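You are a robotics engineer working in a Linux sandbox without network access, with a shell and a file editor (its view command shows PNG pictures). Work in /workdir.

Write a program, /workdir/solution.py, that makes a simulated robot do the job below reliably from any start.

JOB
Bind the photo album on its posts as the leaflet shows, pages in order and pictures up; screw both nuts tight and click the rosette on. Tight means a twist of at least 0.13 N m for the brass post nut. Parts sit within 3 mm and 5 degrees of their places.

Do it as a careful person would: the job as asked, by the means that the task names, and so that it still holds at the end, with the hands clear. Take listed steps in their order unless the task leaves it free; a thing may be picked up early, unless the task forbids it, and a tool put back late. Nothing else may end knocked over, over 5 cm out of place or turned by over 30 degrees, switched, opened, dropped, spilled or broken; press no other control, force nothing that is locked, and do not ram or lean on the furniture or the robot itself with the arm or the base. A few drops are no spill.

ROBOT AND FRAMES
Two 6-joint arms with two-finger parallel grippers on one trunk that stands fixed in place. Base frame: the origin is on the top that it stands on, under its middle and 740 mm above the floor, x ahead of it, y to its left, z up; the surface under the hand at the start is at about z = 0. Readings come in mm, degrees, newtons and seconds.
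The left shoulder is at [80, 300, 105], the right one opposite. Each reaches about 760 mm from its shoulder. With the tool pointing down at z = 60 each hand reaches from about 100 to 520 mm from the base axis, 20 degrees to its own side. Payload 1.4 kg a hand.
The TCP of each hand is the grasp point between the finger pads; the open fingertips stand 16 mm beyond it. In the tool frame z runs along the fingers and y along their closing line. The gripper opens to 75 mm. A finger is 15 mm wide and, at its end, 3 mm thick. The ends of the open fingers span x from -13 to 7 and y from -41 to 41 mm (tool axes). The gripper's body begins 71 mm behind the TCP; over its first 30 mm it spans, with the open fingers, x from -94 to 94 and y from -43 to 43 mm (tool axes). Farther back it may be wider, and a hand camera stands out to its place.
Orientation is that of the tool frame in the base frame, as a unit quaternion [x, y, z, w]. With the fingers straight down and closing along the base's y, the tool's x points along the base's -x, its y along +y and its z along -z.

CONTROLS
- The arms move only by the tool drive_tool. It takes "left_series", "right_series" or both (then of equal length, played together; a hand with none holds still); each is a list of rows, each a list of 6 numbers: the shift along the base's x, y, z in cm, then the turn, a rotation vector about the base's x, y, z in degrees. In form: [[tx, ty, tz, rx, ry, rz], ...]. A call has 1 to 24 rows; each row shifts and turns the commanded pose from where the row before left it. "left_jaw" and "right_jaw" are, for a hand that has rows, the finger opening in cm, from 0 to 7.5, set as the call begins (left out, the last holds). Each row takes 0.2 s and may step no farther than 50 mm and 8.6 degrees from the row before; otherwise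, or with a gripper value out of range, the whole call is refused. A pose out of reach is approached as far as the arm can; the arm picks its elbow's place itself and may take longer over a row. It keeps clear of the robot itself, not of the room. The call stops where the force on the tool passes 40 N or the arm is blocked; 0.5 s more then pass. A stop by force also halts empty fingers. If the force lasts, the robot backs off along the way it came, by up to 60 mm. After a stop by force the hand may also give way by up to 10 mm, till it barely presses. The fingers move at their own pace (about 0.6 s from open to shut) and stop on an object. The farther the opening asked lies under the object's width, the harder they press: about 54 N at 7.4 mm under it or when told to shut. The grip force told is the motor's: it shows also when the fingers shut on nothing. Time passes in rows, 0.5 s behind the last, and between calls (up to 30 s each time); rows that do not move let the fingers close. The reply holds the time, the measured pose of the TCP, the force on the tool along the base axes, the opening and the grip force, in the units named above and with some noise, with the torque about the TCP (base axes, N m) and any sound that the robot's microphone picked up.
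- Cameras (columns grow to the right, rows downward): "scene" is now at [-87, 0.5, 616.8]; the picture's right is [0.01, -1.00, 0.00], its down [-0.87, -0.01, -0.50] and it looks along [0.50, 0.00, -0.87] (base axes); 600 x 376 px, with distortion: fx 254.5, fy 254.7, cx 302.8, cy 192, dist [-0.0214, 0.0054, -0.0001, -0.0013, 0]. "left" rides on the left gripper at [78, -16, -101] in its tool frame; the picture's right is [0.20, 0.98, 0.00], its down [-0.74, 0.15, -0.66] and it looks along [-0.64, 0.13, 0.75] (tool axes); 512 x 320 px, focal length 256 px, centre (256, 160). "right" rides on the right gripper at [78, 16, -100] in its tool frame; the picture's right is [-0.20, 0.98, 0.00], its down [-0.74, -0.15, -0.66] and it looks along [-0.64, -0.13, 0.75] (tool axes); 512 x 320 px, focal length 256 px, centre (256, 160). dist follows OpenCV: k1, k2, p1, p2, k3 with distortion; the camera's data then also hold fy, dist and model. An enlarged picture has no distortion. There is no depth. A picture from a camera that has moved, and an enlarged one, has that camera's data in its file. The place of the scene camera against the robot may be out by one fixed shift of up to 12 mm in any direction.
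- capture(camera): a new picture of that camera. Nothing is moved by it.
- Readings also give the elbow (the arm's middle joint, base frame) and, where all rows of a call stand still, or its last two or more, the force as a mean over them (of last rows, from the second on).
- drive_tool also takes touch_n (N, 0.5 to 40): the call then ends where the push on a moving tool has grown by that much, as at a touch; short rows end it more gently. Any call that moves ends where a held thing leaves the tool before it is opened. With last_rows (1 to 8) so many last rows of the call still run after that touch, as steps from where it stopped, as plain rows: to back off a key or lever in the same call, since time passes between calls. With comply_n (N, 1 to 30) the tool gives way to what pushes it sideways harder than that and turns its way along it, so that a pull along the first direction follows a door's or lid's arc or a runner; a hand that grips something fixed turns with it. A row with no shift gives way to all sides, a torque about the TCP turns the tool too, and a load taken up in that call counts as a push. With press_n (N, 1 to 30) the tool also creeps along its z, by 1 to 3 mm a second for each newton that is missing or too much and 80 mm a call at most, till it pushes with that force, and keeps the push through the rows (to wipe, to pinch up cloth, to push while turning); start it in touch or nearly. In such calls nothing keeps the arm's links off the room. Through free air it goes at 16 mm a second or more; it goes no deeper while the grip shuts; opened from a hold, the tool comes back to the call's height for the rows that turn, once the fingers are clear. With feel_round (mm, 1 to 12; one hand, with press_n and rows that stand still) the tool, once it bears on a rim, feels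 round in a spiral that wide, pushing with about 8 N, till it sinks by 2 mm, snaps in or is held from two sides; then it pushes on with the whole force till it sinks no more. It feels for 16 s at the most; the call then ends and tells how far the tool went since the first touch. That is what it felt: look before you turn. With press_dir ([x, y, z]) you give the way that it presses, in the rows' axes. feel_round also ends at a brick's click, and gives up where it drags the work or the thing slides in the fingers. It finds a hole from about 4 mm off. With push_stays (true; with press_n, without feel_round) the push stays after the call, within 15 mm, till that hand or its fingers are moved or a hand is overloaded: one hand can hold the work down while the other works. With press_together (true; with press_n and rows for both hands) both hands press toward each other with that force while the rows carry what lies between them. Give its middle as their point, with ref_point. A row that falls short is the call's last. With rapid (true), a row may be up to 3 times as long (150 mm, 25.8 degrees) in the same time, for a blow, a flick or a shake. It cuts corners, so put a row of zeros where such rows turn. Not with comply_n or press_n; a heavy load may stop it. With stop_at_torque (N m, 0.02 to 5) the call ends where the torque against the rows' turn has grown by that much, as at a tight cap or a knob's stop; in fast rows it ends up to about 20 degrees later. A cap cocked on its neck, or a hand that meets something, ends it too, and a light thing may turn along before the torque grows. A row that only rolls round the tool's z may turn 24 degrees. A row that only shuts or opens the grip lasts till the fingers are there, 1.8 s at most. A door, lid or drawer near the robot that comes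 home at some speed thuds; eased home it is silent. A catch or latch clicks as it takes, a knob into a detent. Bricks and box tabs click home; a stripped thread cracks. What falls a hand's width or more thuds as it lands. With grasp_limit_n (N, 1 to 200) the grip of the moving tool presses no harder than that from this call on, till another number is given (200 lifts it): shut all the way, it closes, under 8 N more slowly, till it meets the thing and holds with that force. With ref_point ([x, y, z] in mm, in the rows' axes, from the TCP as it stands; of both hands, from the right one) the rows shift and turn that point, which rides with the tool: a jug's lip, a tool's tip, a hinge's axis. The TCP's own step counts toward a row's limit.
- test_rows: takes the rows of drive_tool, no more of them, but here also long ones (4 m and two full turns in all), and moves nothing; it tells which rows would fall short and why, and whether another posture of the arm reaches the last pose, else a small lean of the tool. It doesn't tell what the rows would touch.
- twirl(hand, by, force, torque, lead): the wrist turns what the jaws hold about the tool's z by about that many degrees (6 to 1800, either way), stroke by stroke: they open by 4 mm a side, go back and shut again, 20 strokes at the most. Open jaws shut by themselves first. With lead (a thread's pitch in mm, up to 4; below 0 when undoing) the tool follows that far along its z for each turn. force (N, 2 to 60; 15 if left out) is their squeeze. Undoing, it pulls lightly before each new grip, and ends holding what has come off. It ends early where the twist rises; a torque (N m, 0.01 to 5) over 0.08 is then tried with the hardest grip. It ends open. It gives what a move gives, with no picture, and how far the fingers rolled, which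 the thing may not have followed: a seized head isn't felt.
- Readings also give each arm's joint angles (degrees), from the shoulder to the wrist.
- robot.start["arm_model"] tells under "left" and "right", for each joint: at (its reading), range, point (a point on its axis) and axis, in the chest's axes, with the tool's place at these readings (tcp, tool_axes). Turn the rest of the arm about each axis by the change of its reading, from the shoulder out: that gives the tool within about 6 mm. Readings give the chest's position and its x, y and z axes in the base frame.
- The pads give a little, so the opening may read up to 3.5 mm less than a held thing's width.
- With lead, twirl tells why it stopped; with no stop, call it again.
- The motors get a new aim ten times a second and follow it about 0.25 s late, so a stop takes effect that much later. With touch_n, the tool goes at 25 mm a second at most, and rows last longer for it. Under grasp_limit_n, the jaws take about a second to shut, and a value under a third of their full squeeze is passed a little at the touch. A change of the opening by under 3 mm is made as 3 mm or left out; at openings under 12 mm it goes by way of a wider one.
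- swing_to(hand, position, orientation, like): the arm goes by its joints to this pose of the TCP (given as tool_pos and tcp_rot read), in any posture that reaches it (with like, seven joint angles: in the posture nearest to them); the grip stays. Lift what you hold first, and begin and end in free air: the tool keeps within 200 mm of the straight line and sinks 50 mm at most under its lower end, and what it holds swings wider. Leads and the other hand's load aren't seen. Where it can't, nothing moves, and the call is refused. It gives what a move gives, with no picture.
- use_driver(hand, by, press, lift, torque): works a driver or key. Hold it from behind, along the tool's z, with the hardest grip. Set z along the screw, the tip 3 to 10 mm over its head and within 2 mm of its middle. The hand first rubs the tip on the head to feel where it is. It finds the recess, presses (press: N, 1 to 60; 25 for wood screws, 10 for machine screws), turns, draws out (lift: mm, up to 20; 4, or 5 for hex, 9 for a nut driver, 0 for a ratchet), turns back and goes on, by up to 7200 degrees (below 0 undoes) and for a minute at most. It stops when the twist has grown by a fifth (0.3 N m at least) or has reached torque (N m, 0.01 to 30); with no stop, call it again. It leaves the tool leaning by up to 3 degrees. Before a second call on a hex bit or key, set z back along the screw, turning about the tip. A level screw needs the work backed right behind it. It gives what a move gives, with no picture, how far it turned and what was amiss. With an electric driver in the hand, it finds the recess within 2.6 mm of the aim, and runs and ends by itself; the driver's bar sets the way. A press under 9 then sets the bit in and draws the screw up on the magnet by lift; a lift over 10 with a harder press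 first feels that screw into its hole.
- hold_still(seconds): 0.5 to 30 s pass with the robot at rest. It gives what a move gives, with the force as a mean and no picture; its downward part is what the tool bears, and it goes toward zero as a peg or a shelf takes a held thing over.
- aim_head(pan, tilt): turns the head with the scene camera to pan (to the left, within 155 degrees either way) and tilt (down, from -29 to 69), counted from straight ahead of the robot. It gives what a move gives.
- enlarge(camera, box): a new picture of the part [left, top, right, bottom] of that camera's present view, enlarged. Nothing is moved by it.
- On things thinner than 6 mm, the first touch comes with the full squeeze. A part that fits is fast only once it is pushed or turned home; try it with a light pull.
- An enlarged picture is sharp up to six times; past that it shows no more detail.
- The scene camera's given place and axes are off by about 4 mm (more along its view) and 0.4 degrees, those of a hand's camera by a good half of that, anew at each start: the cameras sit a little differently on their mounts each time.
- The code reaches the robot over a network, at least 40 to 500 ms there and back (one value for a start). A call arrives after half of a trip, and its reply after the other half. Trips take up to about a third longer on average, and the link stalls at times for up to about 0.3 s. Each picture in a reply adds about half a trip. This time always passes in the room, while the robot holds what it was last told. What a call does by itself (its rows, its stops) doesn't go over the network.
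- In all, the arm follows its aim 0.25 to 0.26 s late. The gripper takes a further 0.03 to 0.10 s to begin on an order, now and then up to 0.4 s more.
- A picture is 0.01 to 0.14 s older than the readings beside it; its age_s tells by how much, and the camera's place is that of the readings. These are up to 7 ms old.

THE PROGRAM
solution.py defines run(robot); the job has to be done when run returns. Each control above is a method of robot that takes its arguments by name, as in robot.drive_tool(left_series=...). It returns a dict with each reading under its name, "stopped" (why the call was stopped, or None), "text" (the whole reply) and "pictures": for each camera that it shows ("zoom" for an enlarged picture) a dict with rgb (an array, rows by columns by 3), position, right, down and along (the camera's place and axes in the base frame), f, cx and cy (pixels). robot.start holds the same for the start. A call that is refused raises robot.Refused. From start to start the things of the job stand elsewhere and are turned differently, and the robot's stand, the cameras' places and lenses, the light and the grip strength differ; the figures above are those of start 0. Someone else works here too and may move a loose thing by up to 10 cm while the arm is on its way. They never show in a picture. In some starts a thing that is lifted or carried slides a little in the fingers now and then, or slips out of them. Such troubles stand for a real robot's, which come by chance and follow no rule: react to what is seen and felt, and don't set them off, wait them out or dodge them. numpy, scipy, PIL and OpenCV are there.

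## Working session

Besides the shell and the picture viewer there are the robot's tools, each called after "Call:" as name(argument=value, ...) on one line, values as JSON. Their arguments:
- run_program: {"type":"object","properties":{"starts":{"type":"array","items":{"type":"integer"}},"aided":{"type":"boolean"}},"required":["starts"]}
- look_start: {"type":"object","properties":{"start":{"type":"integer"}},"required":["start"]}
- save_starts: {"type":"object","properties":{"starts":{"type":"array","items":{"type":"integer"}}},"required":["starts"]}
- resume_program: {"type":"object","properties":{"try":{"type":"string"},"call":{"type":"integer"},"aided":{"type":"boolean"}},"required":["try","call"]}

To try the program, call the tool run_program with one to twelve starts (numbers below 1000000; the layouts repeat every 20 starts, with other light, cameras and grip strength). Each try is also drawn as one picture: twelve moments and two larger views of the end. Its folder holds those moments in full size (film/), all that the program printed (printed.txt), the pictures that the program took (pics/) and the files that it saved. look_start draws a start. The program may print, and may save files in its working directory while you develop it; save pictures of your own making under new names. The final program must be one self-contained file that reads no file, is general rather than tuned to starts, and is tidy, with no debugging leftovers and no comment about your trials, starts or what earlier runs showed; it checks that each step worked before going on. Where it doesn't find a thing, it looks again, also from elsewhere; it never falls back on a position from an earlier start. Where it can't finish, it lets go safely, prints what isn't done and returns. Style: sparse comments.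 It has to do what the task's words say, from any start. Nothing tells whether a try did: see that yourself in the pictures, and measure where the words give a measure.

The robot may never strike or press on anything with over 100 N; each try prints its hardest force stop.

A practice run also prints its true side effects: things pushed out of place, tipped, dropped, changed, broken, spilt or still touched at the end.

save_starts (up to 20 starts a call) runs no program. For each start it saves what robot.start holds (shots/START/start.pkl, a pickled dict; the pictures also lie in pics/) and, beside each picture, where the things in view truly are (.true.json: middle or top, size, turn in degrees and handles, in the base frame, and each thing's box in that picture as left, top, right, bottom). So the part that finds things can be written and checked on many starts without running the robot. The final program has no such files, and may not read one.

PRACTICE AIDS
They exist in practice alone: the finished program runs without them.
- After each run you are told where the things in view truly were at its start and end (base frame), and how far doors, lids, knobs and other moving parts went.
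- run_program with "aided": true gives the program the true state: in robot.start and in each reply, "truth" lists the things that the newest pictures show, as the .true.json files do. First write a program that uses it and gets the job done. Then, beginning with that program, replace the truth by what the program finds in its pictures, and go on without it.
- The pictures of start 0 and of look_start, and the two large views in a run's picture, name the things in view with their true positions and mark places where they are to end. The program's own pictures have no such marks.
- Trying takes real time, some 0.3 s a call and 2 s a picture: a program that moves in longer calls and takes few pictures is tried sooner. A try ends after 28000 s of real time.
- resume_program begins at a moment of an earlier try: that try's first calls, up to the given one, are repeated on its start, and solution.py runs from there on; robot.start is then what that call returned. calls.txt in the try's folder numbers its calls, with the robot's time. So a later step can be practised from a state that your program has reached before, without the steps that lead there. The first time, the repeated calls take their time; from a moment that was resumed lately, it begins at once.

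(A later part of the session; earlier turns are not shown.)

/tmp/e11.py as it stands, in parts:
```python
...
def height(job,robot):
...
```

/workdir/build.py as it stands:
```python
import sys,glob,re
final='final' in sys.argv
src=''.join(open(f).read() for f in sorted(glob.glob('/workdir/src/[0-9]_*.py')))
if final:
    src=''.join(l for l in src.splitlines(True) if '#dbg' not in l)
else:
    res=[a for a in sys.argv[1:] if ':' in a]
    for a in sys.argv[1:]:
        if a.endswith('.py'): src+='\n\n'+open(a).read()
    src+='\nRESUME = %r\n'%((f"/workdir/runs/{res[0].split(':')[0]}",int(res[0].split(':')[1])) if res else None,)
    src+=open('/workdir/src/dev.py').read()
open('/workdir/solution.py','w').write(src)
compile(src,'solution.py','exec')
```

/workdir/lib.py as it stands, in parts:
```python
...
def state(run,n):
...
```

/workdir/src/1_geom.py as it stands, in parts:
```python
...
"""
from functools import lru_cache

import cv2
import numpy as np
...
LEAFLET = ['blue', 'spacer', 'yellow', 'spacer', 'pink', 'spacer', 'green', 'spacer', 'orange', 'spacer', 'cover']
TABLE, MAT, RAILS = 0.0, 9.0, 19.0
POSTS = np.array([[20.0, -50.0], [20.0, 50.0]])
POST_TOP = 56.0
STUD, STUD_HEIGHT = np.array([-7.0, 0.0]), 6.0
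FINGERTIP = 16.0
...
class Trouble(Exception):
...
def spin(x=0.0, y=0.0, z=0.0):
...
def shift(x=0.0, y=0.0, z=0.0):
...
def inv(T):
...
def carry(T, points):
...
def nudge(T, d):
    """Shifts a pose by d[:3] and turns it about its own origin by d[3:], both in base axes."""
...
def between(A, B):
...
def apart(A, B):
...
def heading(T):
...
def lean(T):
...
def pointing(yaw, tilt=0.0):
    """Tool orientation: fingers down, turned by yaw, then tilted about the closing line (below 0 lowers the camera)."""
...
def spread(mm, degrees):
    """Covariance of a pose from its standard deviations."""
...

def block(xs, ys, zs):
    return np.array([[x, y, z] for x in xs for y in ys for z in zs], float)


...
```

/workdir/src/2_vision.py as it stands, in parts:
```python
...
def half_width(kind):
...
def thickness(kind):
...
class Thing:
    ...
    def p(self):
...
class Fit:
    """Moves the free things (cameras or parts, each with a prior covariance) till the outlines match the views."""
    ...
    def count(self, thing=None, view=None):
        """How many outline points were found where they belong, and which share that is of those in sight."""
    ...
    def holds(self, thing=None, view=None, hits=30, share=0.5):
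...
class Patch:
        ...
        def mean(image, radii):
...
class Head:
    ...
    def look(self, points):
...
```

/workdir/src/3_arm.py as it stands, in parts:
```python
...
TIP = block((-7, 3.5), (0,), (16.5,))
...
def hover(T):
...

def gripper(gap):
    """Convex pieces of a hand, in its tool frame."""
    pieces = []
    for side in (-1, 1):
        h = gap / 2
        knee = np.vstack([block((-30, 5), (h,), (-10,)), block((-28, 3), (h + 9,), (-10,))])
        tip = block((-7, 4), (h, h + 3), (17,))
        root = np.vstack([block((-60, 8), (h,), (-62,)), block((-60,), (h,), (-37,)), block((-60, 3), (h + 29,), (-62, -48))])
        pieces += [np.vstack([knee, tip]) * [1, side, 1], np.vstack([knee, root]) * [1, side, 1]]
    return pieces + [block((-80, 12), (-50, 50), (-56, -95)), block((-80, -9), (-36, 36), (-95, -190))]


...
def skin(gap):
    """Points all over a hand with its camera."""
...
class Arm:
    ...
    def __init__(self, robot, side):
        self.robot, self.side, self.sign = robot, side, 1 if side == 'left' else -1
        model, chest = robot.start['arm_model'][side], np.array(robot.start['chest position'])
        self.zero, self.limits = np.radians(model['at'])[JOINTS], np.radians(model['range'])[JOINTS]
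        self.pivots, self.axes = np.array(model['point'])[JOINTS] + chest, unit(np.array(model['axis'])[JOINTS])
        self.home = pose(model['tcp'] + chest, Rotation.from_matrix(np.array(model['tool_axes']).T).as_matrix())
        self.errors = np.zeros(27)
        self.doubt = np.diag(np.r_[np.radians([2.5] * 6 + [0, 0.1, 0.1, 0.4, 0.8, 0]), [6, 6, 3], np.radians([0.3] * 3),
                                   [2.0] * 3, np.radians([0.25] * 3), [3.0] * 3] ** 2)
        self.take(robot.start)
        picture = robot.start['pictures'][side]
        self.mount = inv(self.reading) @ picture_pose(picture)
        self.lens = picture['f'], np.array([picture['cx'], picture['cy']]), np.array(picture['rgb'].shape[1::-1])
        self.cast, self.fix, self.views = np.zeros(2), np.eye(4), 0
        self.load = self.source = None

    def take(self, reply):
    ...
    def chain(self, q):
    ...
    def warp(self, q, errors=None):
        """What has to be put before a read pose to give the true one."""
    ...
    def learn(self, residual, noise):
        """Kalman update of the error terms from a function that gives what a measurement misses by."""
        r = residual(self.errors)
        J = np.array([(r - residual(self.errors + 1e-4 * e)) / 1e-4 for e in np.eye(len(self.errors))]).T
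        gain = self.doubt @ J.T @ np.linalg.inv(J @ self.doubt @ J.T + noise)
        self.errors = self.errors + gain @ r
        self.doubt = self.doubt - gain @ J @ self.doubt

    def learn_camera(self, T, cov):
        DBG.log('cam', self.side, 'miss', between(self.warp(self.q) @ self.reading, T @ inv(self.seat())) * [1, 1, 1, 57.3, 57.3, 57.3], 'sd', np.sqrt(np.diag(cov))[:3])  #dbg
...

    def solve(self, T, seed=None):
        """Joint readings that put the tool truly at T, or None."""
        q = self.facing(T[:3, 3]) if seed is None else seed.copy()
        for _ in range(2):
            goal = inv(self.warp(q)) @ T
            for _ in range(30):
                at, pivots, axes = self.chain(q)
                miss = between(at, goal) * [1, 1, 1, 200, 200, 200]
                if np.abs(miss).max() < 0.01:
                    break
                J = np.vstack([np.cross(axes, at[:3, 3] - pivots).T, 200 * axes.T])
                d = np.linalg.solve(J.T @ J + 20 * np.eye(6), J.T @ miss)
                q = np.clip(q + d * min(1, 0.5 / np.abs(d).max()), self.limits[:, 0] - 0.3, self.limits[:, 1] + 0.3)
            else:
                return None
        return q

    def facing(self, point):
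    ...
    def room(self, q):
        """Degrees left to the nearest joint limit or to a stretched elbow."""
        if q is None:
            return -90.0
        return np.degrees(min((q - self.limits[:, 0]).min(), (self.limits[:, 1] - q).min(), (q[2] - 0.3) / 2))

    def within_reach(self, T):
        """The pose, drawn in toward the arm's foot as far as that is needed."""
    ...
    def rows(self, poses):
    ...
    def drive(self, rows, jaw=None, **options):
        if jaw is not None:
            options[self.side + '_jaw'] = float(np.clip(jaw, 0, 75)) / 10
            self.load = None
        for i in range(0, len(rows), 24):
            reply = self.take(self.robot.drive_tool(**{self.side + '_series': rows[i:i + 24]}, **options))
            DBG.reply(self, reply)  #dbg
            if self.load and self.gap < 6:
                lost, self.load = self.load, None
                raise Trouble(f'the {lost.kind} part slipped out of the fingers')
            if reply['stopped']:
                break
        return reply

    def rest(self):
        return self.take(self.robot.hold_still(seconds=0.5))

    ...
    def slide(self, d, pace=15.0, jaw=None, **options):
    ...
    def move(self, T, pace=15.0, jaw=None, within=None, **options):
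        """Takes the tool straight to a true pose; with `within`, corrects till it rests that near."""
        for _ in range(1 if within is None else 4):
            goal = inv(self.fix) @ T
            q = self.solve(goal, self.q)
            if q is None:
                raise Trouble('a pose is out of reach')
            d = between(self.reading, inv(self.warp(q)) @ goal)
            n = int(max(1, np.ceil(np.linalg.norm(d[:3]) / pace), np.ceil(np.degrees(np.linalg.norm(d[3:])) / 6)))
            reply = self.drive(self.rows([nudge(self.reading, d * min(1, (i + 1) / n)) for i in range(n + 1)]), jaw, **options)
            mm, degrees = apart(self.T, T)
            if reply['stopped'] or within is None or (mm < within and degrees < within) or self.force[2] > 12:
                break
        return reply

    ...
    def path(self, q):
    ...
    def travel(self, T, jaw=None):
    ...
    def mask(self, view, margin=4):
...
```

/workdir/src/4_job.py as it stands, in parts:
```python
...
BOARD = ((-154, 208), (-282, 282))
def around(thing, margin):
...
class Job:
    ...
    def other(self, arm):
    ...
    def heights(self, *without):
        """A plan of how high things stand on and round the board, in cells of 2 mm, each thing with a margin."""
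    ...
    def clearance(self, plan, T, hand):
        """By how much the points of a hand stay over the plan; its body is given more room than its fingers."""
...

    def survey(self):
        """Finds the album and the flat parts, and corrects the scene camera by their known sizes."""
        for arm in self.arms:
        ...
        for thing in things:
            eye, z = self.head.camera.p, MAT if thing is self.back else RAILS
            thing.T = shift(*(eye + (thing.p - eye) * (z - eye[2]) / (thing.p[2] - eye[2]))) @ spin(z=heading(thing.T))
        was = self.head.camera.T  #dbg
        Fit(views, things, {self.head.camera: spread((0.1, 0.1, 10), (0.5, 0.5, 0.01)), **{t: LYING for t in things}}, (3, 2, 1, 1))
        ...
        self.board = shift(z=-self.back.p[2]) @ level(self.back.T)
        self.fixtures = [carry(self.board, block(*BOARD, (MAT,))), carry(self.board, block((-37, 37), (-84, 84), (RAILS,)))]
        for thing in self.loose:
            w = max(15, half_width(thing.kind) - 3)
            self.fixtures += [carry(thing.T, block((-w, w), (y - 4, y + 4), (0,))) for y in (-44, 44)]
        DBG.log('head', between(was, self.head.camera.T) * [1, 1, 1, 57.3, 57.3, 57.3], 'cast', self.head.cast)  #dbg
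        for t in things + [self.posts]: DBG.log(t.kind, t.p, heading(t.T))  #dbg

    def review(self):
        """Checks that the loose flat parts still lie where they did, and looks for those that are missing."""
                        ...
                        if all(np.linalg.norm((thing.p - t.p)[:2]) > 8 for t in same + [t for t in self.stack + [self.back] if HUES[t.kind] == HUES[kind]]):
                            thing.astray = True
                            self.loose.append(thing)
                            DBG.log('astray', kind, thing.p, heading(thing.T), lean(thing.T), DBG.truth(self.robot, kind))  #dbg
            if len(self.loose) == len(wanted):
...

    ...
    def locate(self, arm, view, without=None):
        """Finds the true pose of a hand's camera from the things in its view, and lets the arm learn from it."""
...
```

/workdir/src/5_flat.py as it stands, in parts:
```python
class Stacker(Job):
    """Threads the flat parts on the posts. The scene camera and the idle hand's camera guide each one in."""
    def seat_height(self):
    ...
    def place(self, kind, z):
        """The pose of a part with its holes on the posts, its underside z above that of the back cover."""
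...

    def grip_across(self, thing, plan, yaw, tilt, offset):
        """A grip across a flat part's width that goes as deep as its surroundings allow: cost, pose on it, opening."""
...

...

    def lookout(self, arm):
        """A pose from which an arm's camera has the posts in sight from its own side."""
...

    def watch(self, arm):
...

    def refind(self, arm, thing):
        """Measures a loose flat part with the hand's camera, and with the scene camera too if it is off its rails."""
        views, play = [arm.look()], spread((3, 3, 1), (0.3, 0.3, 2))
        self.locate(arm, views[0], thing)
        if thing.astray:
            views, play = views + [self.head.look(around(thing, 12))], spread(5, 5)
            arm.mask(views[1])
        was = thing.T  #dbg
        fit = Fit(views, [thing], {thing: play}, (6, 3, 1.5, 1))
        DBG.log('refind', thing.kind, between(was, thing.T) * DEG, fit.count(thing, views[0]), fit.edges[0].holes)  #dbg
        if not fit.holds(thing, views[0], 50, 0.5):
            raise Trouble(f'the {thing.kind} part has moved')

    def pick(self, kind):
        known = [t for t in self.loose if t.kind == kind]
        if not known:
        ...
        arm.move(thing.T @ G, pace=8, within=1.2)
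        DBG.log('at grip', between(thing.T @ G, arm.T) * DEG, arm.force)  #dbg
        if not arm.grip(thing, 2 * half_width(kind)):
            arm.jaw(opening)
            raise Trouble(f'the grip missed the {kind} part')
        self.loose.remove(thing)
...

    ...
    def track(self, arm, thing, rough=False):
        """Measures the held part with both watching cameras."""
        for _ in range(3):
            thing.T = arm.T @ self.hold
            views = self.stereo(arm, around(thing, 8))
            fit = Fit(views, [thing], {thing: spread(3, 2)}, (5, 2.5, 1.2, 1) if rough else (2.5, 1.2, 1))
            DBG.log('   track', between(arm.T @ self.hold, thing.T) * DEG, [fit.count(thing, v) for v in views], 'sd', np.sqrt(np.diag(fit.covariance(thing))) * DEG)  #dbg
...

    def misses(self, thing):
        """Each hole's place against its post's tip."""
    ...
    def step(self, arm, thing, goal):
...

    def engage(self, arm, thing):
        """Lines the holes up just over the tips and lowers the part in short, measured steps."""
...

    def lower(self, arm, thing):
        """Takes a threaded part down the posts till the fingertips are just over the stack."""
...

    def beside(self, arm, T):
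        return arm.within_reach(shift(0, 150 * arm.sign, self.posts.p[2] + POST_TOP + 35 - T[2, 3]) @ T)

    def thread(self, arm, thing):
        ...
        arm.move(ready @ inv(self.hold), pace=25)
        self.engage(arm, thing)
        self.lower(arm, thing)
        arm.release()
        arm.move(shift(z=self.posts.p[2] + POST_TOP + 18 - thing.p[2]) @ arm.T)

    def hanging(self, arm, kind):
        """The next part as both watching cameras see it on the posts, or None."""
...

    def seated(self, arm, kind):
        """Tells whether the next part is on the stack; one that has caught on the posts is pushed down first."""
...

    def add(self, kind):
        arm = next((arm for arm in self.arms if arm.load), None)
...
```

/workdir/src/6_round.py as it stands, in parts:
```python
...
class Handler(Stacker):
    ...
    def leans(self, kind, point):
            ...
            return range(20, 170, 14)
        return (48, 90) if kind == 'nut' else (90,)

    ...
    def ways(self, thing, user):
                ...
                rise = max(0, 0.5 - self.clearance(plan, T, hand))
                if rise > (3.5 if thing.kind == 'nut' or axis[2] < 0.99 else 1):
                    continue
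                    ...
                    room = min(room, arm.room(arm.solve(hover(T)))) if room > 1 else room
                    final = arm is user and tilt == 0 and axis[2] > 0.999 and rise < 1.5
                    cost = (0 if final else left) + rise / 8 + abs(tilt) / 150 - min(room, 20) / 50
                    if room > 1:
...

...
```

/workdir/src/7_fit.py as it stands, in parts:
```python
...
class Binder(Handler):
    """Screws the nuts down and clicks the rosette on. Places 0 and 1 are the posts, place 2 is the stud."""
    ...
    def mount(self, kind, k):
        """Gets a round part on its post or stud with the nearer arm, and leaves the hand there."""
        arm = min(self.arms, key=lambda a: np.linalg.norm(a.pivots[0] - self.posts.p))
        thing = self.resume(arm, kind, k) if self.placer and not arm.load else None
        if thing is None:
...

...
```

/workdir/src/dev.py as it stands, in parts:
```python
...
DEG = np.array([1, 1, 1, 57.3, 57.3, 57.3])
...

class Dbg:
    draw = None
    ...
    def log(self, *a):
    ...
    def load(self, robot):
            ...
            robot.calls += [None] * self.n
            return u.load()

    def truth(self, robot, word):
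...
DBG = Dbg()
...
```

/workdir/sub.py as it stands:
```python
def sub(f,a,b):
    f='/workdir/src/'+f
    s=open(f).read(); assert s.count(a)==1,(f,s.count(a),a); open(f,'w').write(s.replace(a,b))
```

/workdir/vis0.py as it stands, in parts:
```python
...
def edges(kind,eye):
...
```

View /tmp/m.png

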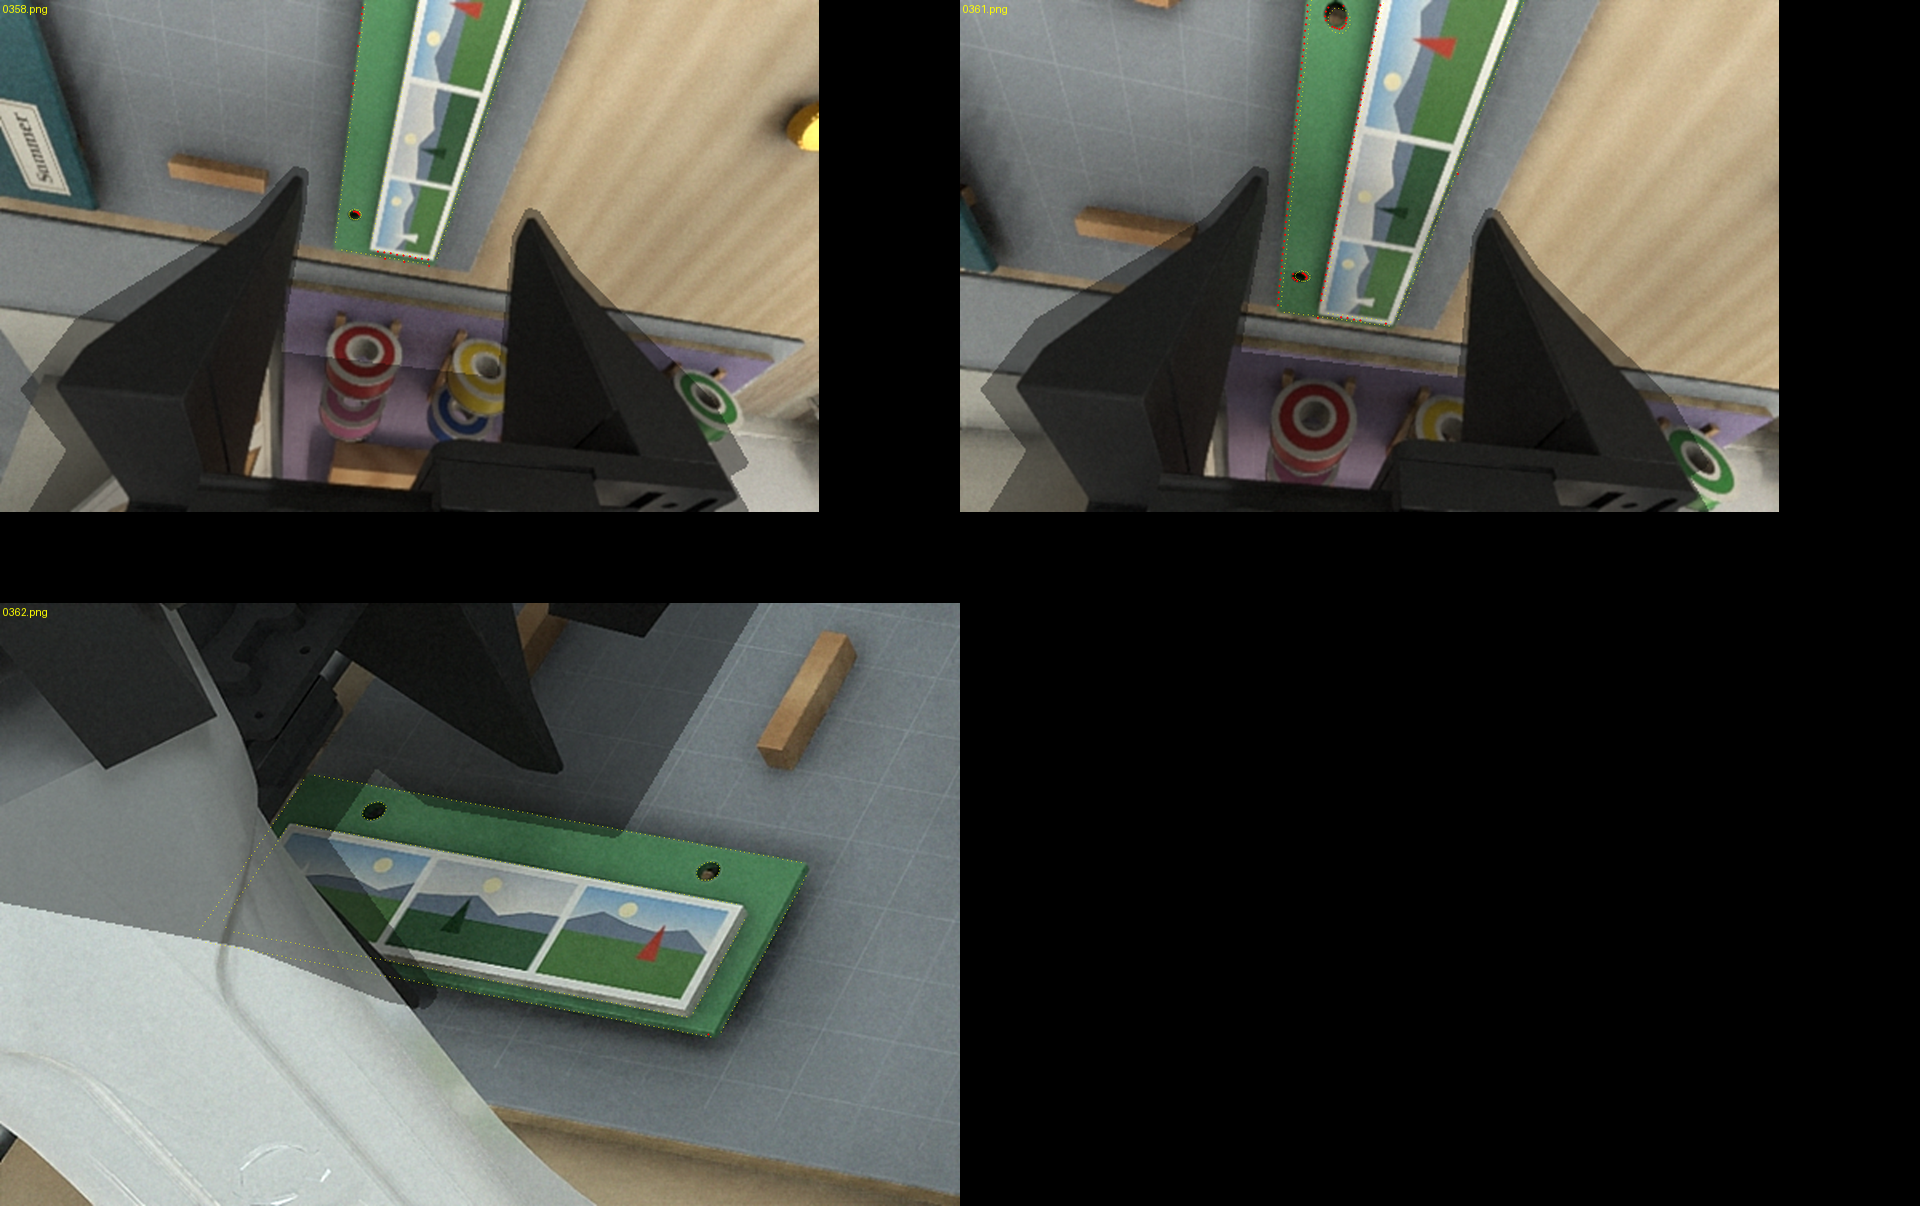

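```bash
cd /workdir && cp -r src /tmp/src_bak2 && cat > /tmp/e1.py <<'E'
import sys; sys.path.insert(0,'/workdir')
from sub import sub
A='3_arm.py'
sub(A,'''        self.cast, self.fix, self.views = np.zeros(2), np.eye(4), 0
''','''        self.cast, self.fix, self.views = np.zeros(2), np.eye(4), 0
        self.command, self.origin = self.reading, np.zeros(3)
''')
sub(A,'''        self.doubt = self.doubt - gain @ J @ self.doubt
''','''        self.doubt = self.doubt - gain @ J @ self.doubt
        self.origin = (self.warp(self.zero) @ self.home - self.home)[:3, 3]
''')
sub(A,'''    def solve(self, T, seed=None):
        """Joint readings that put the tool truly at T, or None."""
        q = self.facing(T[:3, 3]) if seed is None else seed.copy()
        for _ in range(2):
            goal = inv(self.warp(q)) @ T
            for _ in range(30):
                at, pivots, axes = self.chain(q)
                miss = between(at, goal) * [1, 1, 1, 200, 200, 200]
                if np.abs(miss).max() < 0.01:
                    break
                J = np.vstack([np.cross(axes, at[:3, 3] - pivots).T, 200 * axes.T])
                d = np.linalg.solve(J.T @ J + 20 * np.eye(6), J.T @ miss)
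                q = np.clip(q + d * min(1, 0.5 / np.abs(d).max()), self.limits[:, 0] - 0.3, self.limits[:, 1] + 0.3)
            else:
                return None
        return q
''','''    def joints(self, T, q):
        """The joint angles near q that give a pose by the arm's plain geometry, or None."""
        for _ in range(30):
            at, pivots, axes = self.chain(q)
            miss = between(at, T) * [1, 1, 1, 200, 200, 200]
            if np.abs(miss).max() < 0.01:
                return q
            J = np.vstack([np.cross(axes, at[:3, 3] - pivots).T, 200 * axes.T])
            d = np.linalg.solve(J.T @ J + 20 * np.eye(6), J.T @ miss)
            q = np.clip(q + d * min(1, 0.5 / np.abs(d).max()), self.limits[:, 0] - 0.3, self.limits[:, 1] + 0.3)
        return None

    def solve(self, T, seed=None):
        """Joint readings that put the tool truly at T, or None."""
        q = self.facing(T[:3, 3]) if seed is None else seed
        for _ in range(2):
            q = None if q is None else self.joints(inv(self.warp(q)) @ T, q)
        return q
''')
sub(A,'''        """Degrees left to the nearest joint limit or to a stretched elbow."""
        if q is None:
            return -90.0
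        return np.degrees(min((q - self.limits[:, 0]).min(), (self.limits[:, 1] - q).min(), (q[2] - 0.3) / 2))
''','''        """Degrees left to a stretched elbow or a joint limit: of the readings, or the hard one just beyond it."""
        def margin(q, beyond):
            if q is None:
                return -90.0
            return np.degrees(min(np.r_[q - self.limits[:, 0], self.limits[:, 1] - q].min() + beyond, (q[2] - 0.3) / 2))

        room = margin(q, 0)
        if room < 0:
            return room
        return min(room, margin(self.joints(shift(*-self.origin) @ self.warp(q) @ self.chain(q)[0], q), 0.035))
''')
sub(A,'''            DBG.reply(self, reply)  #dbg
''','''            DBG.reply(self, reply)  #dbg
            for row in np.array(rows[i:i + 24]):
                self.command = nudge(self.command, np.r_[row[:3] * 10, np.radians(row[3:])])
            if reply['stopped'] or 'out of reach' in reply['text']:
                self.command = self.reading
''')
sub(A,'''    def rest(self):
''','''    def ease(self):
        """Takes back a command that has run far ahead of a held-up hand."""
        mm, degrees = apart(self.command, self.reading)
        if mm > 14 or degrees > 4:
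            DBG.log('ease', self.side, between(self.command, self.reading) * DEG)  #dbg
            n = int(max(mm / 30, degrees / 6)) + 1
            d = between(self.command, self.reading) / n
            self.drive([np.r_[d[:3] / 10, np.degrees(d[3:])].tolist()] * n)

    def rest(self):
''')
sub(A,'''            goal = inv(self.fix) @ T
            q = self.solve(goal, self.q)
''','''            self.ease()
            goal = inv(self.fix) @ T
            q = self.solve(goal, self.q)
''')
sub(A,'''        for _ in range(3):
            reply = self.drive(self.rows(self.path(q)), jaw)
''','''        for _ in range(3):
            self.ease()
            reply = self.drive(self.rows(self.path(q)), jaw)
''')
sub(A,'''def gripper(gap):''','''def fingertips(gap):
    return np.vstack([TIP + (0, y, 0) for y in (-gap / 2, gap / 2)])


def gripper(gap):''')

sub('1_geom.py','POST_TOP = 56.0\n','POST_TOP, SHOULDER = 56.0, 44.5\n')

J='4_job.py'
sub(J,'''        self.fixtures = [carry(self.board, block(*BOARD, (MAT,))), carry(self.board, block((-37, 37), (-84, 84), (RAILS,)))]
        for thing in self.loose:
            w = max(15, half_width(thing.kind) - 3)
            self.fixtures += [carry(thing.T, block((-w, w), (y - 4, y + 4), (0,))) for y in (-44, 44)]
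''','''        self.fixtures = [carry(self.board, block(*BOARD, (MAT,))), carry(self.board, block((-37, 37), (-84, 84), (RAILS,)))]
        if len(self.loose) < len(LEAFLET):
            self.review()
        for thing in (t for t in self.loose if not t.astray):
            w = max(15, half_width(thing.kind) - 3)
            self.fixtures += [carry(thing.T, block((-w, w), (y - 4, y + 4), (0,))) for y in (-44, 44)]
''')
sub(J,'''            eye, z = self.head.camera.p, MAT if thing is self.back else RAILS
            thing.T = shift(*(eye + (thing.p - eye) * (z - eye[2]) / (thing.p[2] - eye[2]))) @ spin(z=heading(thing.T))
''','''            self.lay(thing, MAT if thing is self.back else RAILS)
''')
sub(J,'''    def survey(self):''','''    def lay(self, thing, z):
        """Slides a flat part along the scene camera's line of sight till it lies level at that height."""
        eye = self.head.camera.p
        thing.T = shift(*(eye + (thing.p - eye) * (z - eye[2]) / (thing.p[2] - eye[2]))) @ spin(z=heading(thing.T))

    def survey(self):''')
sub(J,'''                            thing.astray = True
                            self.loose.append(thing)
''','''                            thing.astray = lean(thing.T) > 3 or abs(thing.p[2] - RAILS) > 4
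                            if not thing.astray:
                                self.lay(thing, RAILS)
                            self.loose.append(thing)
''')

F='5_flat.py'
s=open('/workdir/src/'+F).read()
a=s.index('    def grip_across('); b=s.index('    def lookout(')
s=s[:a]+'''    def footing(self, kind):
        """How low the fingertips may go beside the next part: to the back cover's nest, the stack, or a photo."""
        return max(RAILS - MAT, self.seat_height() + 4 * (kind == 'spacer'))

    def grip_across(self, thing, plan, yaw, tilt, roll, offset):
        """A grip across a flat part's width that goes as deep as its surroundings allow: cost, pose on it, opening."""
        R, width, choices = spin(y=roll) @ pointing(yaw, tilt), 2 * half_width(thing.kind), []
        depth = min(4, SHOULDER - 2 - self.footing(thing.kind)) + abs(roll) * width / 200
        tips = carry(R, TIP)
        G = shift(-tips[:, 0].mean(), offset - tips[:, 1].mean(), -depth - tips[:, 2].min()) @ R
        for spare in (20, 10):
            opening = min(75, width + spare)
            rise = max(0, 0.5 - self.clearance(plan, thing.T @ G, skin(opening)))
            cost = rise / 2 + 3 * max(0, rise - 5) + 20 / spare + abs(tilt) * (0.1 if tilt < 0 else 0.3) + abs(offset) * 0.15 + abs(roll)
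            choices.append((cost, shift(z=min(rise, depth + 1)) @ G, opening))
        return min(choices, key=lambda c: c[0])

    def plan_flat(self, thing):
        """The best grip with which an arm can both take a flat part and thread it, as (arm, pose on it, opening)."""
        album = [self.place(thing.kind, z) for z in (POST_TOP + 16, self.seat_height() + 6)]
        plan, choices = self.heights(thing), []
        offsets = (0, -12, 12, -22, 22) + (() if thing.kind == 'spacer' else (-34, 34, -46, 46))
        ways = block((90, -90), (0, -10, -20, -28, 10, 20), (0, -5, 5), offsets)
        for cost, G, opening, yaw in sorted((self.grip_across(thing, plan, *way) + (way[0],) for way in ways), key=lambda c: c[0]):
            for arm in self.arms:
                score, room, q = cost + 2 * (yaw * arm.sign > 0) - 0.005 * arm.sign * thing.p[1], 8.0, None
                best = min((c[0] for c in choices), default=np.inf)
                for T in [thing.T, shift(z=24) @ thing.T] + album:
                    if room >= 1 and score - room < best:
                        q = arm.solve(T @ G, q)
                        room = min(room, arm.room(q))
                if room >= 1 and score - room < best:
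                    choices.append((score - room, arm, G, opening))
        if not choices:
            raise Trouble(f'the {thing.kind} part cannot be gripped where it lies')
        DBG.log('grips', thing.kind, choices[-1][1].side, choices[-1][0], choices[-1][2][:3, 3], heading(choices[-1][2]), 180 - lean(choices[-1][2]), choices[-1][3])  #dbg
        return choices[-1][1:]

'''+s[b:]
a=s.index('    def refind('); b=s.index('    def pick(')
s=s[:a]+'''    def refind(self, arm, thing):
        """Measures a loose flat part with the hand's camera, and with the scene camera too if it is off its rails."""
        view = arm.look()
        self.locate(arm, view, thing)
        was = thing.T  #dbg
        if thing.astray:
            above = self.head.look(around(thing, 12))
            arm.mask(above)
            Fit([view, above], [thing], {thing: spread(5, 5)}, (6, 3, 1.5))
        fit = Fit([view], [thing], {thing: spread((3, 3, 1), (0.3, 0.3, 2))}, (6, 3, 1.5, 1))
        DBG.log('refind', thing.kind, between(was, thing.T) * DEG, fit.count(), fit.edges[0].holes)  #dbg
        if not fit.holds(hits=50, share=0.5):
            raise Trouble(f'the {thing.kind} part has moved')

'''+s[b:]
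a=s.index('    def engage('); b=s.index('    def beside(')
s=s[:a]+'''    def insert(self, arm, thing):
        """Lines the holes up over the tips and lowers the part in measured steps till the fingers are at the stack.
        Where it catches, on a tip or on the shoulder under the thread, it is lifted a little and centred again."""
        sent, stride, tolerance, catches = None, -99, 0.9, 0
        for _ in range(40):
            if catches > 6 or not self.track(arm, thing, abs(stride) > 8):
                break
            miss = self.misses(thing)
            off, z = np.linalg.norm(miss[:, :2], axis=1).max(), miss[:, 2]
            if sent is None or (stride < -3 and (z.mean() < sent + 2.5 or z.min() > 1)):
                sent = z.mean()
            caught, on = z.mean() > sent + 2.5, z.max() < -1
            tips = carry(inv(thing.T) @ arm.T, fingertips(arm.gap))[:, 2].min()
            floor = min(self.footing(thing.kind) + 2 - min(tips, 0), SHOULDER - 2.5) - POST_TOP
            DBG.log('miss', miss.ravel(), lean(thing.T), arm.force, 'sent', sent, 'floor', floor, 'CAUGHT' * int(caught))  #dbg
            if z.max() + POST_TOP < SHOULDER + (-1 if catches < 4 else 1) and (caught or z.mean() < floor + 2):
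                return arm.slide(np.r_[0, 0, z.mean() - sent, 0, 0, 0]) if caught else None
            gain, dither = 0.8, np.zeros(2)
            if caught:
                catches, tolerance = catches + on, 0.5 if on else 0.9
                aim, stride = z.mean(), z.mean() + 4 - sent
            elif off < tolerance and z.max() < 4.5 and np.ptp(z) < 3:
                aim = max(floor, min(z.mean(), 1) - 5 if z.max() > -3.8 else -17 if z.max() > -13 else z.mean() - 15)
                gain, tolerance, stride = 0.6, 2 if on else 1.3, aim - sent
                dither = 0.5 * (catches > 1) * spin(z=140 * catches)[:2, 0]
            else:
                aim = z.mean() if on else 6 if off > 2 or z.max() > 10 else 2.5
                gain, tolerance, stride = 1.0 if off > 2 else 0.8, tolerance + (0.2 if on else 0.05), aim - z.mean()
            d = self.step(arm, thing, self.place(thing.kind, POST_TOP + z.mean()))
            d = d * [gain, gain, 1, 0.9, 0.9, gain] + np.r_[dither, stride, 0, 0, 0]
            arm.slide(d, pace=3 if abs(stride) < 8 else 5)
            sent += stride
        raise Trouble(f'the {thing.kind} part does not go on the posts')

'''+s[b:]
s=s.replace('''        self.engage(arm, thing)
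        self.lower(arm, thing)
''','''        self.insert(arm, thing)
''')
a=s.index('    def seated('); b=s.index('    def add(')
s=s[:a]+'''    def nearer(self):
        return min(self.arms, key=lambda a: np.linalg.norm(a.pivots[0] - self.posts.p))

    def tamp(self, thing):
        """Works a part that hangs on the posts down with the shut fingertips."""
        arm, z = self.nearer(), self.misses(thing)[:, 2] + POST_TOP
        self.watch(self.other(arm))
        y = np.clip(10 * (z[1] - z[0]), -20, 20)
        T = self.posts.T @ shift(21.5, y, z.max() + thickness(thing.kind) + 5) @ pointing(-90 * arm.sign, -10) @ shift(2, 0, -FINGERTIP)
        arm.travel(arm.within_reach(hover(T)), 0)
        self.locate(arm, arm.look())
        arm.move(T, within=1.5)
        reply = arm.drive([[0.0] * 6] * 2, press_n=8, press_dir=[0, 0, -1], feel_round=3)
        DBG.log('tamp', reply['text'][-400:], between(T, arm.T) * DEG, arm.force)  #dbg
        arm.slide(np.r_[0, 0, 25, 0, 0, 0])
        arm.rise()
        return arm

    def seated(self, arm, kind):
        """Tells whether the next part is on the stack; one that hangs on the posts is pushed down first."""
        for _ in range(4):
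            arm.travel(self.beside(arm, self.posts.T @ pointing(-90 * arm.sign)), 75)
            self.watch(self.other(arm))
            thing = self.hanging(arm, kind)
            if thing is None:
                return False
            if self.misses(thing)[:, 2].max() + POST_TOP - self.seat_height() < 3:
                thing.T = self.place(kind, self.seat_height())
                self.stack.append(thing)
                return True
            self.placer = arm = self.tamp(thing)
        raise Trouble(f'the {kind} part sticks on the posts')

'''+s[b:]
s=s.replace('''        DBG.log('at grip', between(thing.T @ G, arm.T) * DEG, arm.force)  #dbg
''','''        DBG.log('at grip', between(thing.T @ G, arm.T) * DEG, arm.force)  #dbg
        if apart(arm.T, thing.T @ G)[0] > 5:
            raise Trouble(f'the fingers do not get round the {kind} part')
''')
open('/workdir/src/'+F,'w').write(s)

sub('7_fit.py','''        arm = min(self.arms, key=lambda a: np.linalg.norm(a.pivots[0] - self.posts.p))
''','''        arm = self.nearer()
''')
R='6_round.py'
sub(R,"if rise > (3.5 if thing.kind == 'nut' or axis[2] < 0.99 else 1):","if rise > (7 if thing.kind == 'nut' or axis[2] < 0.99 else 5):")
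sub(R,"cost = (0 if final else left) + rise / 8 + abs(tilt) / 150 - min(room, 20) / 50","cost = (0 if final else left) + rise / 8 + max(0, rise - 3) + abs(tilt) / 150 - min(room, 20) / 50")
sub(R,"return (48, 90) if kind == 'nut' else (90,)","return (48, 64, 90) if kind == 'nut' else (90,)")
sub(R,"final = arm is user and tilt == 0 and axis[2] > 0.999 and rise < 1.5","final = arm is user and tilt == 0 and axis[2] > 0.999 and rise < (1.5 if thing.kind == 'nut' else 1)")
sub('dev.py','''            return u.load()
''','''            return patch(u.load())
''')
sub('dev.py','''class Dbg:''','''def patch(job):
    for a in job.arms:
        if not hasattr(a, 'origin'):
            a.command, a.origin = a.reading, (a.warp(a.zero) @ a.home - a.home)[:3, 3]
    return job


class Dbg:''')
E
python3 /tmp/e1.py && sed -i 's/    return u.load()/    return patch(u.load())/' lib.py && grep -n "play = (-6" src/2_vision.py && python3 build.py && cat > /tmp/g1.py <<'E'
import sys,time;sys.path.insert(0,'/workdir')
from lib import *
import io,contextlib
job=state('033_start26',208)
errs=pickle.load(open('/tmp/errs.pkl','rb'))
P={'blue':(341,282),'yellow':(515,-108),'pink':(515,282),'green':(254,282),'orange':(428,-108),'cover':(428,282)}
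sp=[(255,-108),(305,-108),(355,-108),(455,87),(505,87)]
for run in sys.argv[1].split(','):
  es,sh=errs['033_start'+run]
  for dx,dy in ((0,0),(-50,50),(0,100),(0,200)):
    dx0,dy0=dx,dy; dx+=sh[0];dy+=sh[1]
    for a,e in zip(job.arms,es):
        a.errors=e; a.origin=(a.warp(a.zero) @ a.home - a.home)[:3, 3]
    job.posts.T=shift(350+dx,87+dy,9);job.stack=[];job.rounds=[];job.fitted=[]
    job.board=shift(350+dx,87+dy,0)
    it=iter(sp)
    job.loose=[Thing(k,shift(dx,dy,19)@shift(*(P[k] if k in P else next(it)))) for k in LEAFLET]
    job.fixtures = [carry(job.board, block(*BOARD, (MAT,))), carry(job.board, block((-37, 37), (-84, 84), (RAILS,)))]
    for thing in job.loose:
        w = max(15, half_width(thing.kind) - 3)
        job.fixtures += [carry(thing.T, block((-w, w), (y - 4, y + 4), (0,))) for y in (-44, 44)]
    out=[];t0=time.time()
    for t in list(job.loose):
        try:
            with contextlib.redirect_stdout(io.StringIO()): arm,Gr,op=Stacker.plan_flat(job,t)
            tip=carry(Gr,TIP); rm=min(arm.room(arm.solve(T@Gr)) for T in [t.T,shift(z=24)@t.T,job.place(t.kind,72)])
            out.append(f"{t.kind[:1]}:{arm.side[0]}{'+' if heading(Gr)>0 else '-'}{180-lean(Gr):.0f}{'R' if abs(Gr[2,1])>.05 else ''},o{tip[:,1].mean():.0f},r{rm:.0f}")
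        except Trouble: out.append(t.kind+' FAIL')
        job.loose.remove(t);t.T=job.place(t.kind,job.seat_height());job.stack.append(t)
    print(run,(dx0,dy0),*out,round(time.time()-t0),flush=True)
E
python3 /tmp/g1.py 26,39 & python3 /tmp/g1.py 31,34 > /tmp/o2; wait; cat /tmp/o2
```

```text
380:    play = (-6, 0, 6) if len(leans) > 3 else (0,)Traceback (most recent call last):
  File "/tmp/g1.py", line 25, in <module>
    with contextlib.redirect_stdout(io.StringIO()): arm,Gr,op=Stacker.plan_flat(job,t)
                                                              ~~~~~~~~~~~~~~~~~^^^^^^^
  File "solution.py", line 1149, in plan_flat
    ways = block((90, -90), (0, -10, -20, -28, 10, 20), (0, -5, 5), offsets)
TypeError: block() takes 3 positional arguments but 4 were given
Traceback (most recent call last):
  File "/tmp/g1.py", line 25, in <module>
    with contextlib.redirect_stdout(io.StringIO()): arm,Gr,op=Stacker.plan_flat(job,t)
                                                              ~~~~~~~~~~~~~~~~~^^^^^^^
  File "solution.py", line 1149, in plan_flat
    ways = block((90, -90), (0, -10, -20, -28, 10, 20), (0, -5, 5), offsets)
TypeError: block() takes 3 positional arguments but 4 were given
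```

```bash
cd /workdir && python3 - <<'E'
from sub import sub
sub('1_geom.py','''def block(xs, ys, zs):
    return np.array([[x, y, z] for x in xs for y in ys for z in zs], float)''','''def block(*ranges):
    return np.array(list(product(*ranges)), float)''')
sub('1_geom.py','from functools import lru_cache\n','from functools import lru_cache\nfrom itertools import product\n')
sub('6_round.py',"return (48, 64, 90) if","return (48, 90) if")
E
python3 build.py; python3 /tmp/g1.py 26,39 & python3 /tmp/g1.py 31,34 > /tmp/o2; wait; cat /tmp/o2
```

```text
26 (0, 0) b:l+0,o0,r10 s:r-20,o0,r12 y:r-20,o0,r12 s:r-20,o0,r12 p:l+0,o0,r6 s:r-20,o0,r12 g:l+0,o0,r10 s:l+10,o-0,r12 o:r-20,o0,r17 s:l+28,o0,r15 c:l+0,o0,r10 2
26 (-50, 50) b:l+0,o0,r16 s:l+0,o0,r13 y:r-20,o0,r13 s:l+0,o0,r9 p:l+0,o0,r16 s:l+10,o-0,r19 g:l+0,o0,r16 s:l+0,o0,r15 o:r-20,o0,r13 s:l+0,o0,r9 c:l+0,o0,r16 2
26 (0, 100) b:l+0,o0,r15 s:l+0,o0,r14 y:r-28,o-34,r8 s:l+0,o0,r13 p:l+0,o0,r7 s:l+10,o-0,r18 g:l+0,o0,r15 s:l+0,o0,r13 o:l+20,o0,r19 s:l+10,o-0,r7 c:l+0,o0,r15 3
26 (0, 200) b:l-0,o0,r17 s:l+0,o0,r16 y:l+28,o0,r12 s:l+0,o0,r16 p:l+10,o0,r9 s:l+0,o0,r16 g:l-0,o0,r17 s:l+0,o0,r16 o:l+0,o0,r9 s:l+0,o0,r8 c:l+0,o0,r10 2
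39 (0, 0) b:l+0,o0,r16 s:r-20,o0,r14 y:r-20,o0,r12 s:r-20,o0,r14 p:l+0,o0,r12 s:r-20,o0,r14 g:l+0,o0,r16 s:l+0,o0,r9 o:r-20,o0,r18 s:l+20,o0,r14 c:l+0,o0,r16 2
39 (-50, 50) b:l+0,o0,r21 s:l+0,o0,r19 y:r-20,o0,r14 s:l+0,o0,r16 p:l+0,o0,r21 s:l+0,o0,r10 g:l+0,o0,r21 s:l+0,o0,r21 o:l+10,o-0,r13 s:l+0,o0,r15 c:l+0,o0,r21 1
39 (0, 100) b:l+0,o0,r18 s:l+0,o0,r20 y:l+28R,o0,r10 s:l+0,o0,r19 p:l+0,o0,r13 s:l+0,o0,r13 g:l+0,o0,r15 s:l+0,o0,r19 o:l+10,o-0,r12 s:l+0,o0,r9 c:l+0,o0,r20 3
39 (0, 200) b:l-0,o0,r22 s:l+0,o0,r21 y:l+20,o0,r11 s:l+0,o0,r21 p:l+0,o0,r8 s:l+0,o0,r21 g:l-0,o0,r22 s:l+0,o0,r21 o:l+0,o0,r16 s:l+0,o0,r15 c:l-0,o0,r18 2
31 (0, 0) b:l+0,o0,r12 s:r-20,o0,r13 y:r-20,o0,r12 s:r-20,o0,r13 p:l+0,o0,r8 s:r-20,o0,r13 g:l+0,o0,r12 s:l+10,o-0,r14 o:r-20,o0,r17 s:l+20,o0,r9 c:l+0,o0,r12 2
31 (-50, 50) b:l+0,o0,r18 s:l+0,o0,r15 y:r-20,o0,r14 s:l+0,o0,r12 p:l+0,o0,r18 s:l+10,o-0,r21 g:l+0,o0,r18 s:l+0,o0,r17 o:l+10,o-0,r9 s:l+0,o0,r11 c:l+0,o0,r18 1
31 (0, 100) b:l+0,o0,r17 s:l+0,o0,r16 y:r-28,o-34,r9 s:l+0,o0,r15 p:l+0,o0,r9 s:l+0,o0,r9 g:l+0,o0,r17 s:l+0,o0,r15 o:l+20,o0,r20 s:l+10,o-0,r9 c:l+0,o0,r17 3
31 (0, 200) b:l-0,o0,r19 s:l+0,o0,r18 y:l+28,o0,r14 s:l+0,o0,r18 p:l+10,o0,r11 s:l+0,o0,r18 g:l-0,o0,r19 s:l+0,o0,r18 o:l+0,o0,r11 s:l+0,o0,r10 c:l+0,o0,r9 2
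34 (0, 0) b:l+0,o0,r16 s:r-20,o0,r12 y:r-20,o0,r12 s:r-20,o0,r12 p:l+0,o0,r12 s:r-20,o0,r12 g:l+0,o0,r16 s:l+0,o0,r9 o:r-20,o0,r17 s:l+20,o0,r14 c:l+0,o0,r16 2
34 (-50, 50) b:l+0,o0,r21 s:l+0,o0,r19 y:r-20,o0,r14 s:l+0,o0,r16 p:l+0,o0,r21 s:l+0,o0,r10 g:l+0,o0,r21 s:l+0,o0,r21 o:l+10,o-0,r13 s:l+0,o0,r15 c:l+0,o0,r21 1
34 (0, 100) b:l+0,o0,r21 s:l+0,o0,r20 y:r-28,o-34,r8 s:l+0,o0,r19 p:l+0,o0,r13 s:l+0,o0,r13 g:l+0,o0,r19 s:l+0,o0,r19 o:l+10,o-0,r12 s:l+0,o0,r9 c:l+0,o0,r20 3
34 (0, 200) b:l-0,o0,r22 s:l+0,o0,r21 y:l+20,o0,r11 s:l+0,o0,r21 p:l+0,o0,r7 s:l+0,o0,r21 g:l-0,o0,r22 s:l+0,o0,r21 o:l+0,o0,r16 s:l+0,o0,r14 c:l+0,o0,r9 1
```

```bash
cd /workdir && grep -E "SAVED|^Trouble" runs/033_start20/log.txt | cut -c1-100 | sed -n '6,12p'; cat > /tmp/one.py <<'E'
def _work(self):
    self._n = self.done
    return _w0(self)
_w0 = Binder.work
_add = Stacker.add
def add(self, kind):
    _add(self, kind)
    self._k = getattr(self, '_k', 0) + 1
    if self._k >= NSTEPS: raise SystemExit('enough')
Stacker.add = add
NSTEPS = 3
E
python3 build.py 033_start34:376 /tmp/one.py
```

```text
[103 141s 150r] SAVED 103
[142 188s 208r] SAVED 142
Trouble with the yellow part: a pose is out of reach.
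[188 253s 271r] SAVED 188
Trouble with the yellow part: a pose is out of reach.
[201 280s 289r] SAVED 201
Trouble with the yellow part: a pose is out of reach.
```

Call:
resume_program(try="033_start34", call=376, aided=true)

```text
start 34: the program ran to its end; ended at 564 s after 114 calls; force stops 1, the hardest at 54 N; side effects: none; picture: runs/038_start34/film.png
truly, at the start (base frame, mm): blue album page middle [341.0, 332.0, 23.0], turned -90.0 degrees; brown spacer strip middle [255.0, -58.0, 21.0], turned -90.0 degrees; yellow album page middle [515.0, -58.0, 23.0], turned -90.0 degrees; brown spacer strip middle [305.0, -58.0, 21.0], turned -90.0 degrees; pink album page middle [515.0, 332.0, 23.0], turned -90.0 degrees; brown spacer strip middle [355.0, -58.0, 21.0], turned -90.0 degrees; green album page middle [254.0, 332.0, 23.0], turned -90.0 degrees; brown spacer strip middle [455.0, 137.0, 21.0], turned -90.0 degrees; orange album page middle [428.0, -58.0, 23.0], turned -90.0 degrees; brown spacer strip middle [505.0, 137.0, 21.0], turned -90.0 degrees; teal front cover middle [428.0, 332.0, 24.0], turned -90.0 degrees; brass post nut middle [168.0, 292.0, 7.0], turned 41.0 degrees; brass post nut middle [250.0, 234.0, 16.0], turned -1.0 degrees; red rosette stud middle [115.0, 108.0, 6.0], turned 70.0 degrees; letter w block middle [418.0, -307.0, 21.0], turned -91.0 degrees; letter t block middle [344.0, -307.0, 21.0], turned -87.0 degrees
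truly, at the end (base frame, mm): blue album page middle [350.0, 136.0, 18.0], turned -90.0 degrees; brown spacer strip middle [371.0, 136.0, 19.0], turned -90.0 degrees; yellow album page middle [351.0, 137.0, 24.0], turned -90.0 degrees; brown spacer strip middle [371.0, 137.0, 26.0], turned -90.0 degrees; pink album page middle [351.0, 136.0, 31.0], turned -90.0 degrees; brown spacer strip middle [371.0, 138.0, 33.0], turned -90.0 degrees; green album page middle [351.0, 137.0, 38.0], turned -90.0 degrees; brown spacer strip middle [371.0, 137.0, 40.0], turned -90.0 degrees; orange album page middle [428.0, -58.0, 23.0], turned -90.0 degrees; brown spacer strip middle [505.0, 137.0, 21.0], turned -90.0 degrees; teal front cover middle [428.0, 332.0, 24.0], turned -90.0 degrees; brass post nut middle [168.0, 292.0, 7.0], turned 41.0 degrees; brass post nut middle [250.0, 234.0, 16.0], turned -1.0 degrees; red rosette stud middle [115.0, 108.0, 6.0], turned 70.0 degrees; teal back cover middle [351.0, 137.0, 37.0], turned -90.0 degrees; grey project board middle [380.0, 137.0, 10.0], turned -90.0 degrees
n.py", line 1858, in add
    if self._k >= NSTEPS: raise SystemExit('enough')
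                          ^^^^^^^^^^^^^^^^^^^^^^^^^^
SystemExit: enough
 real 195s
```

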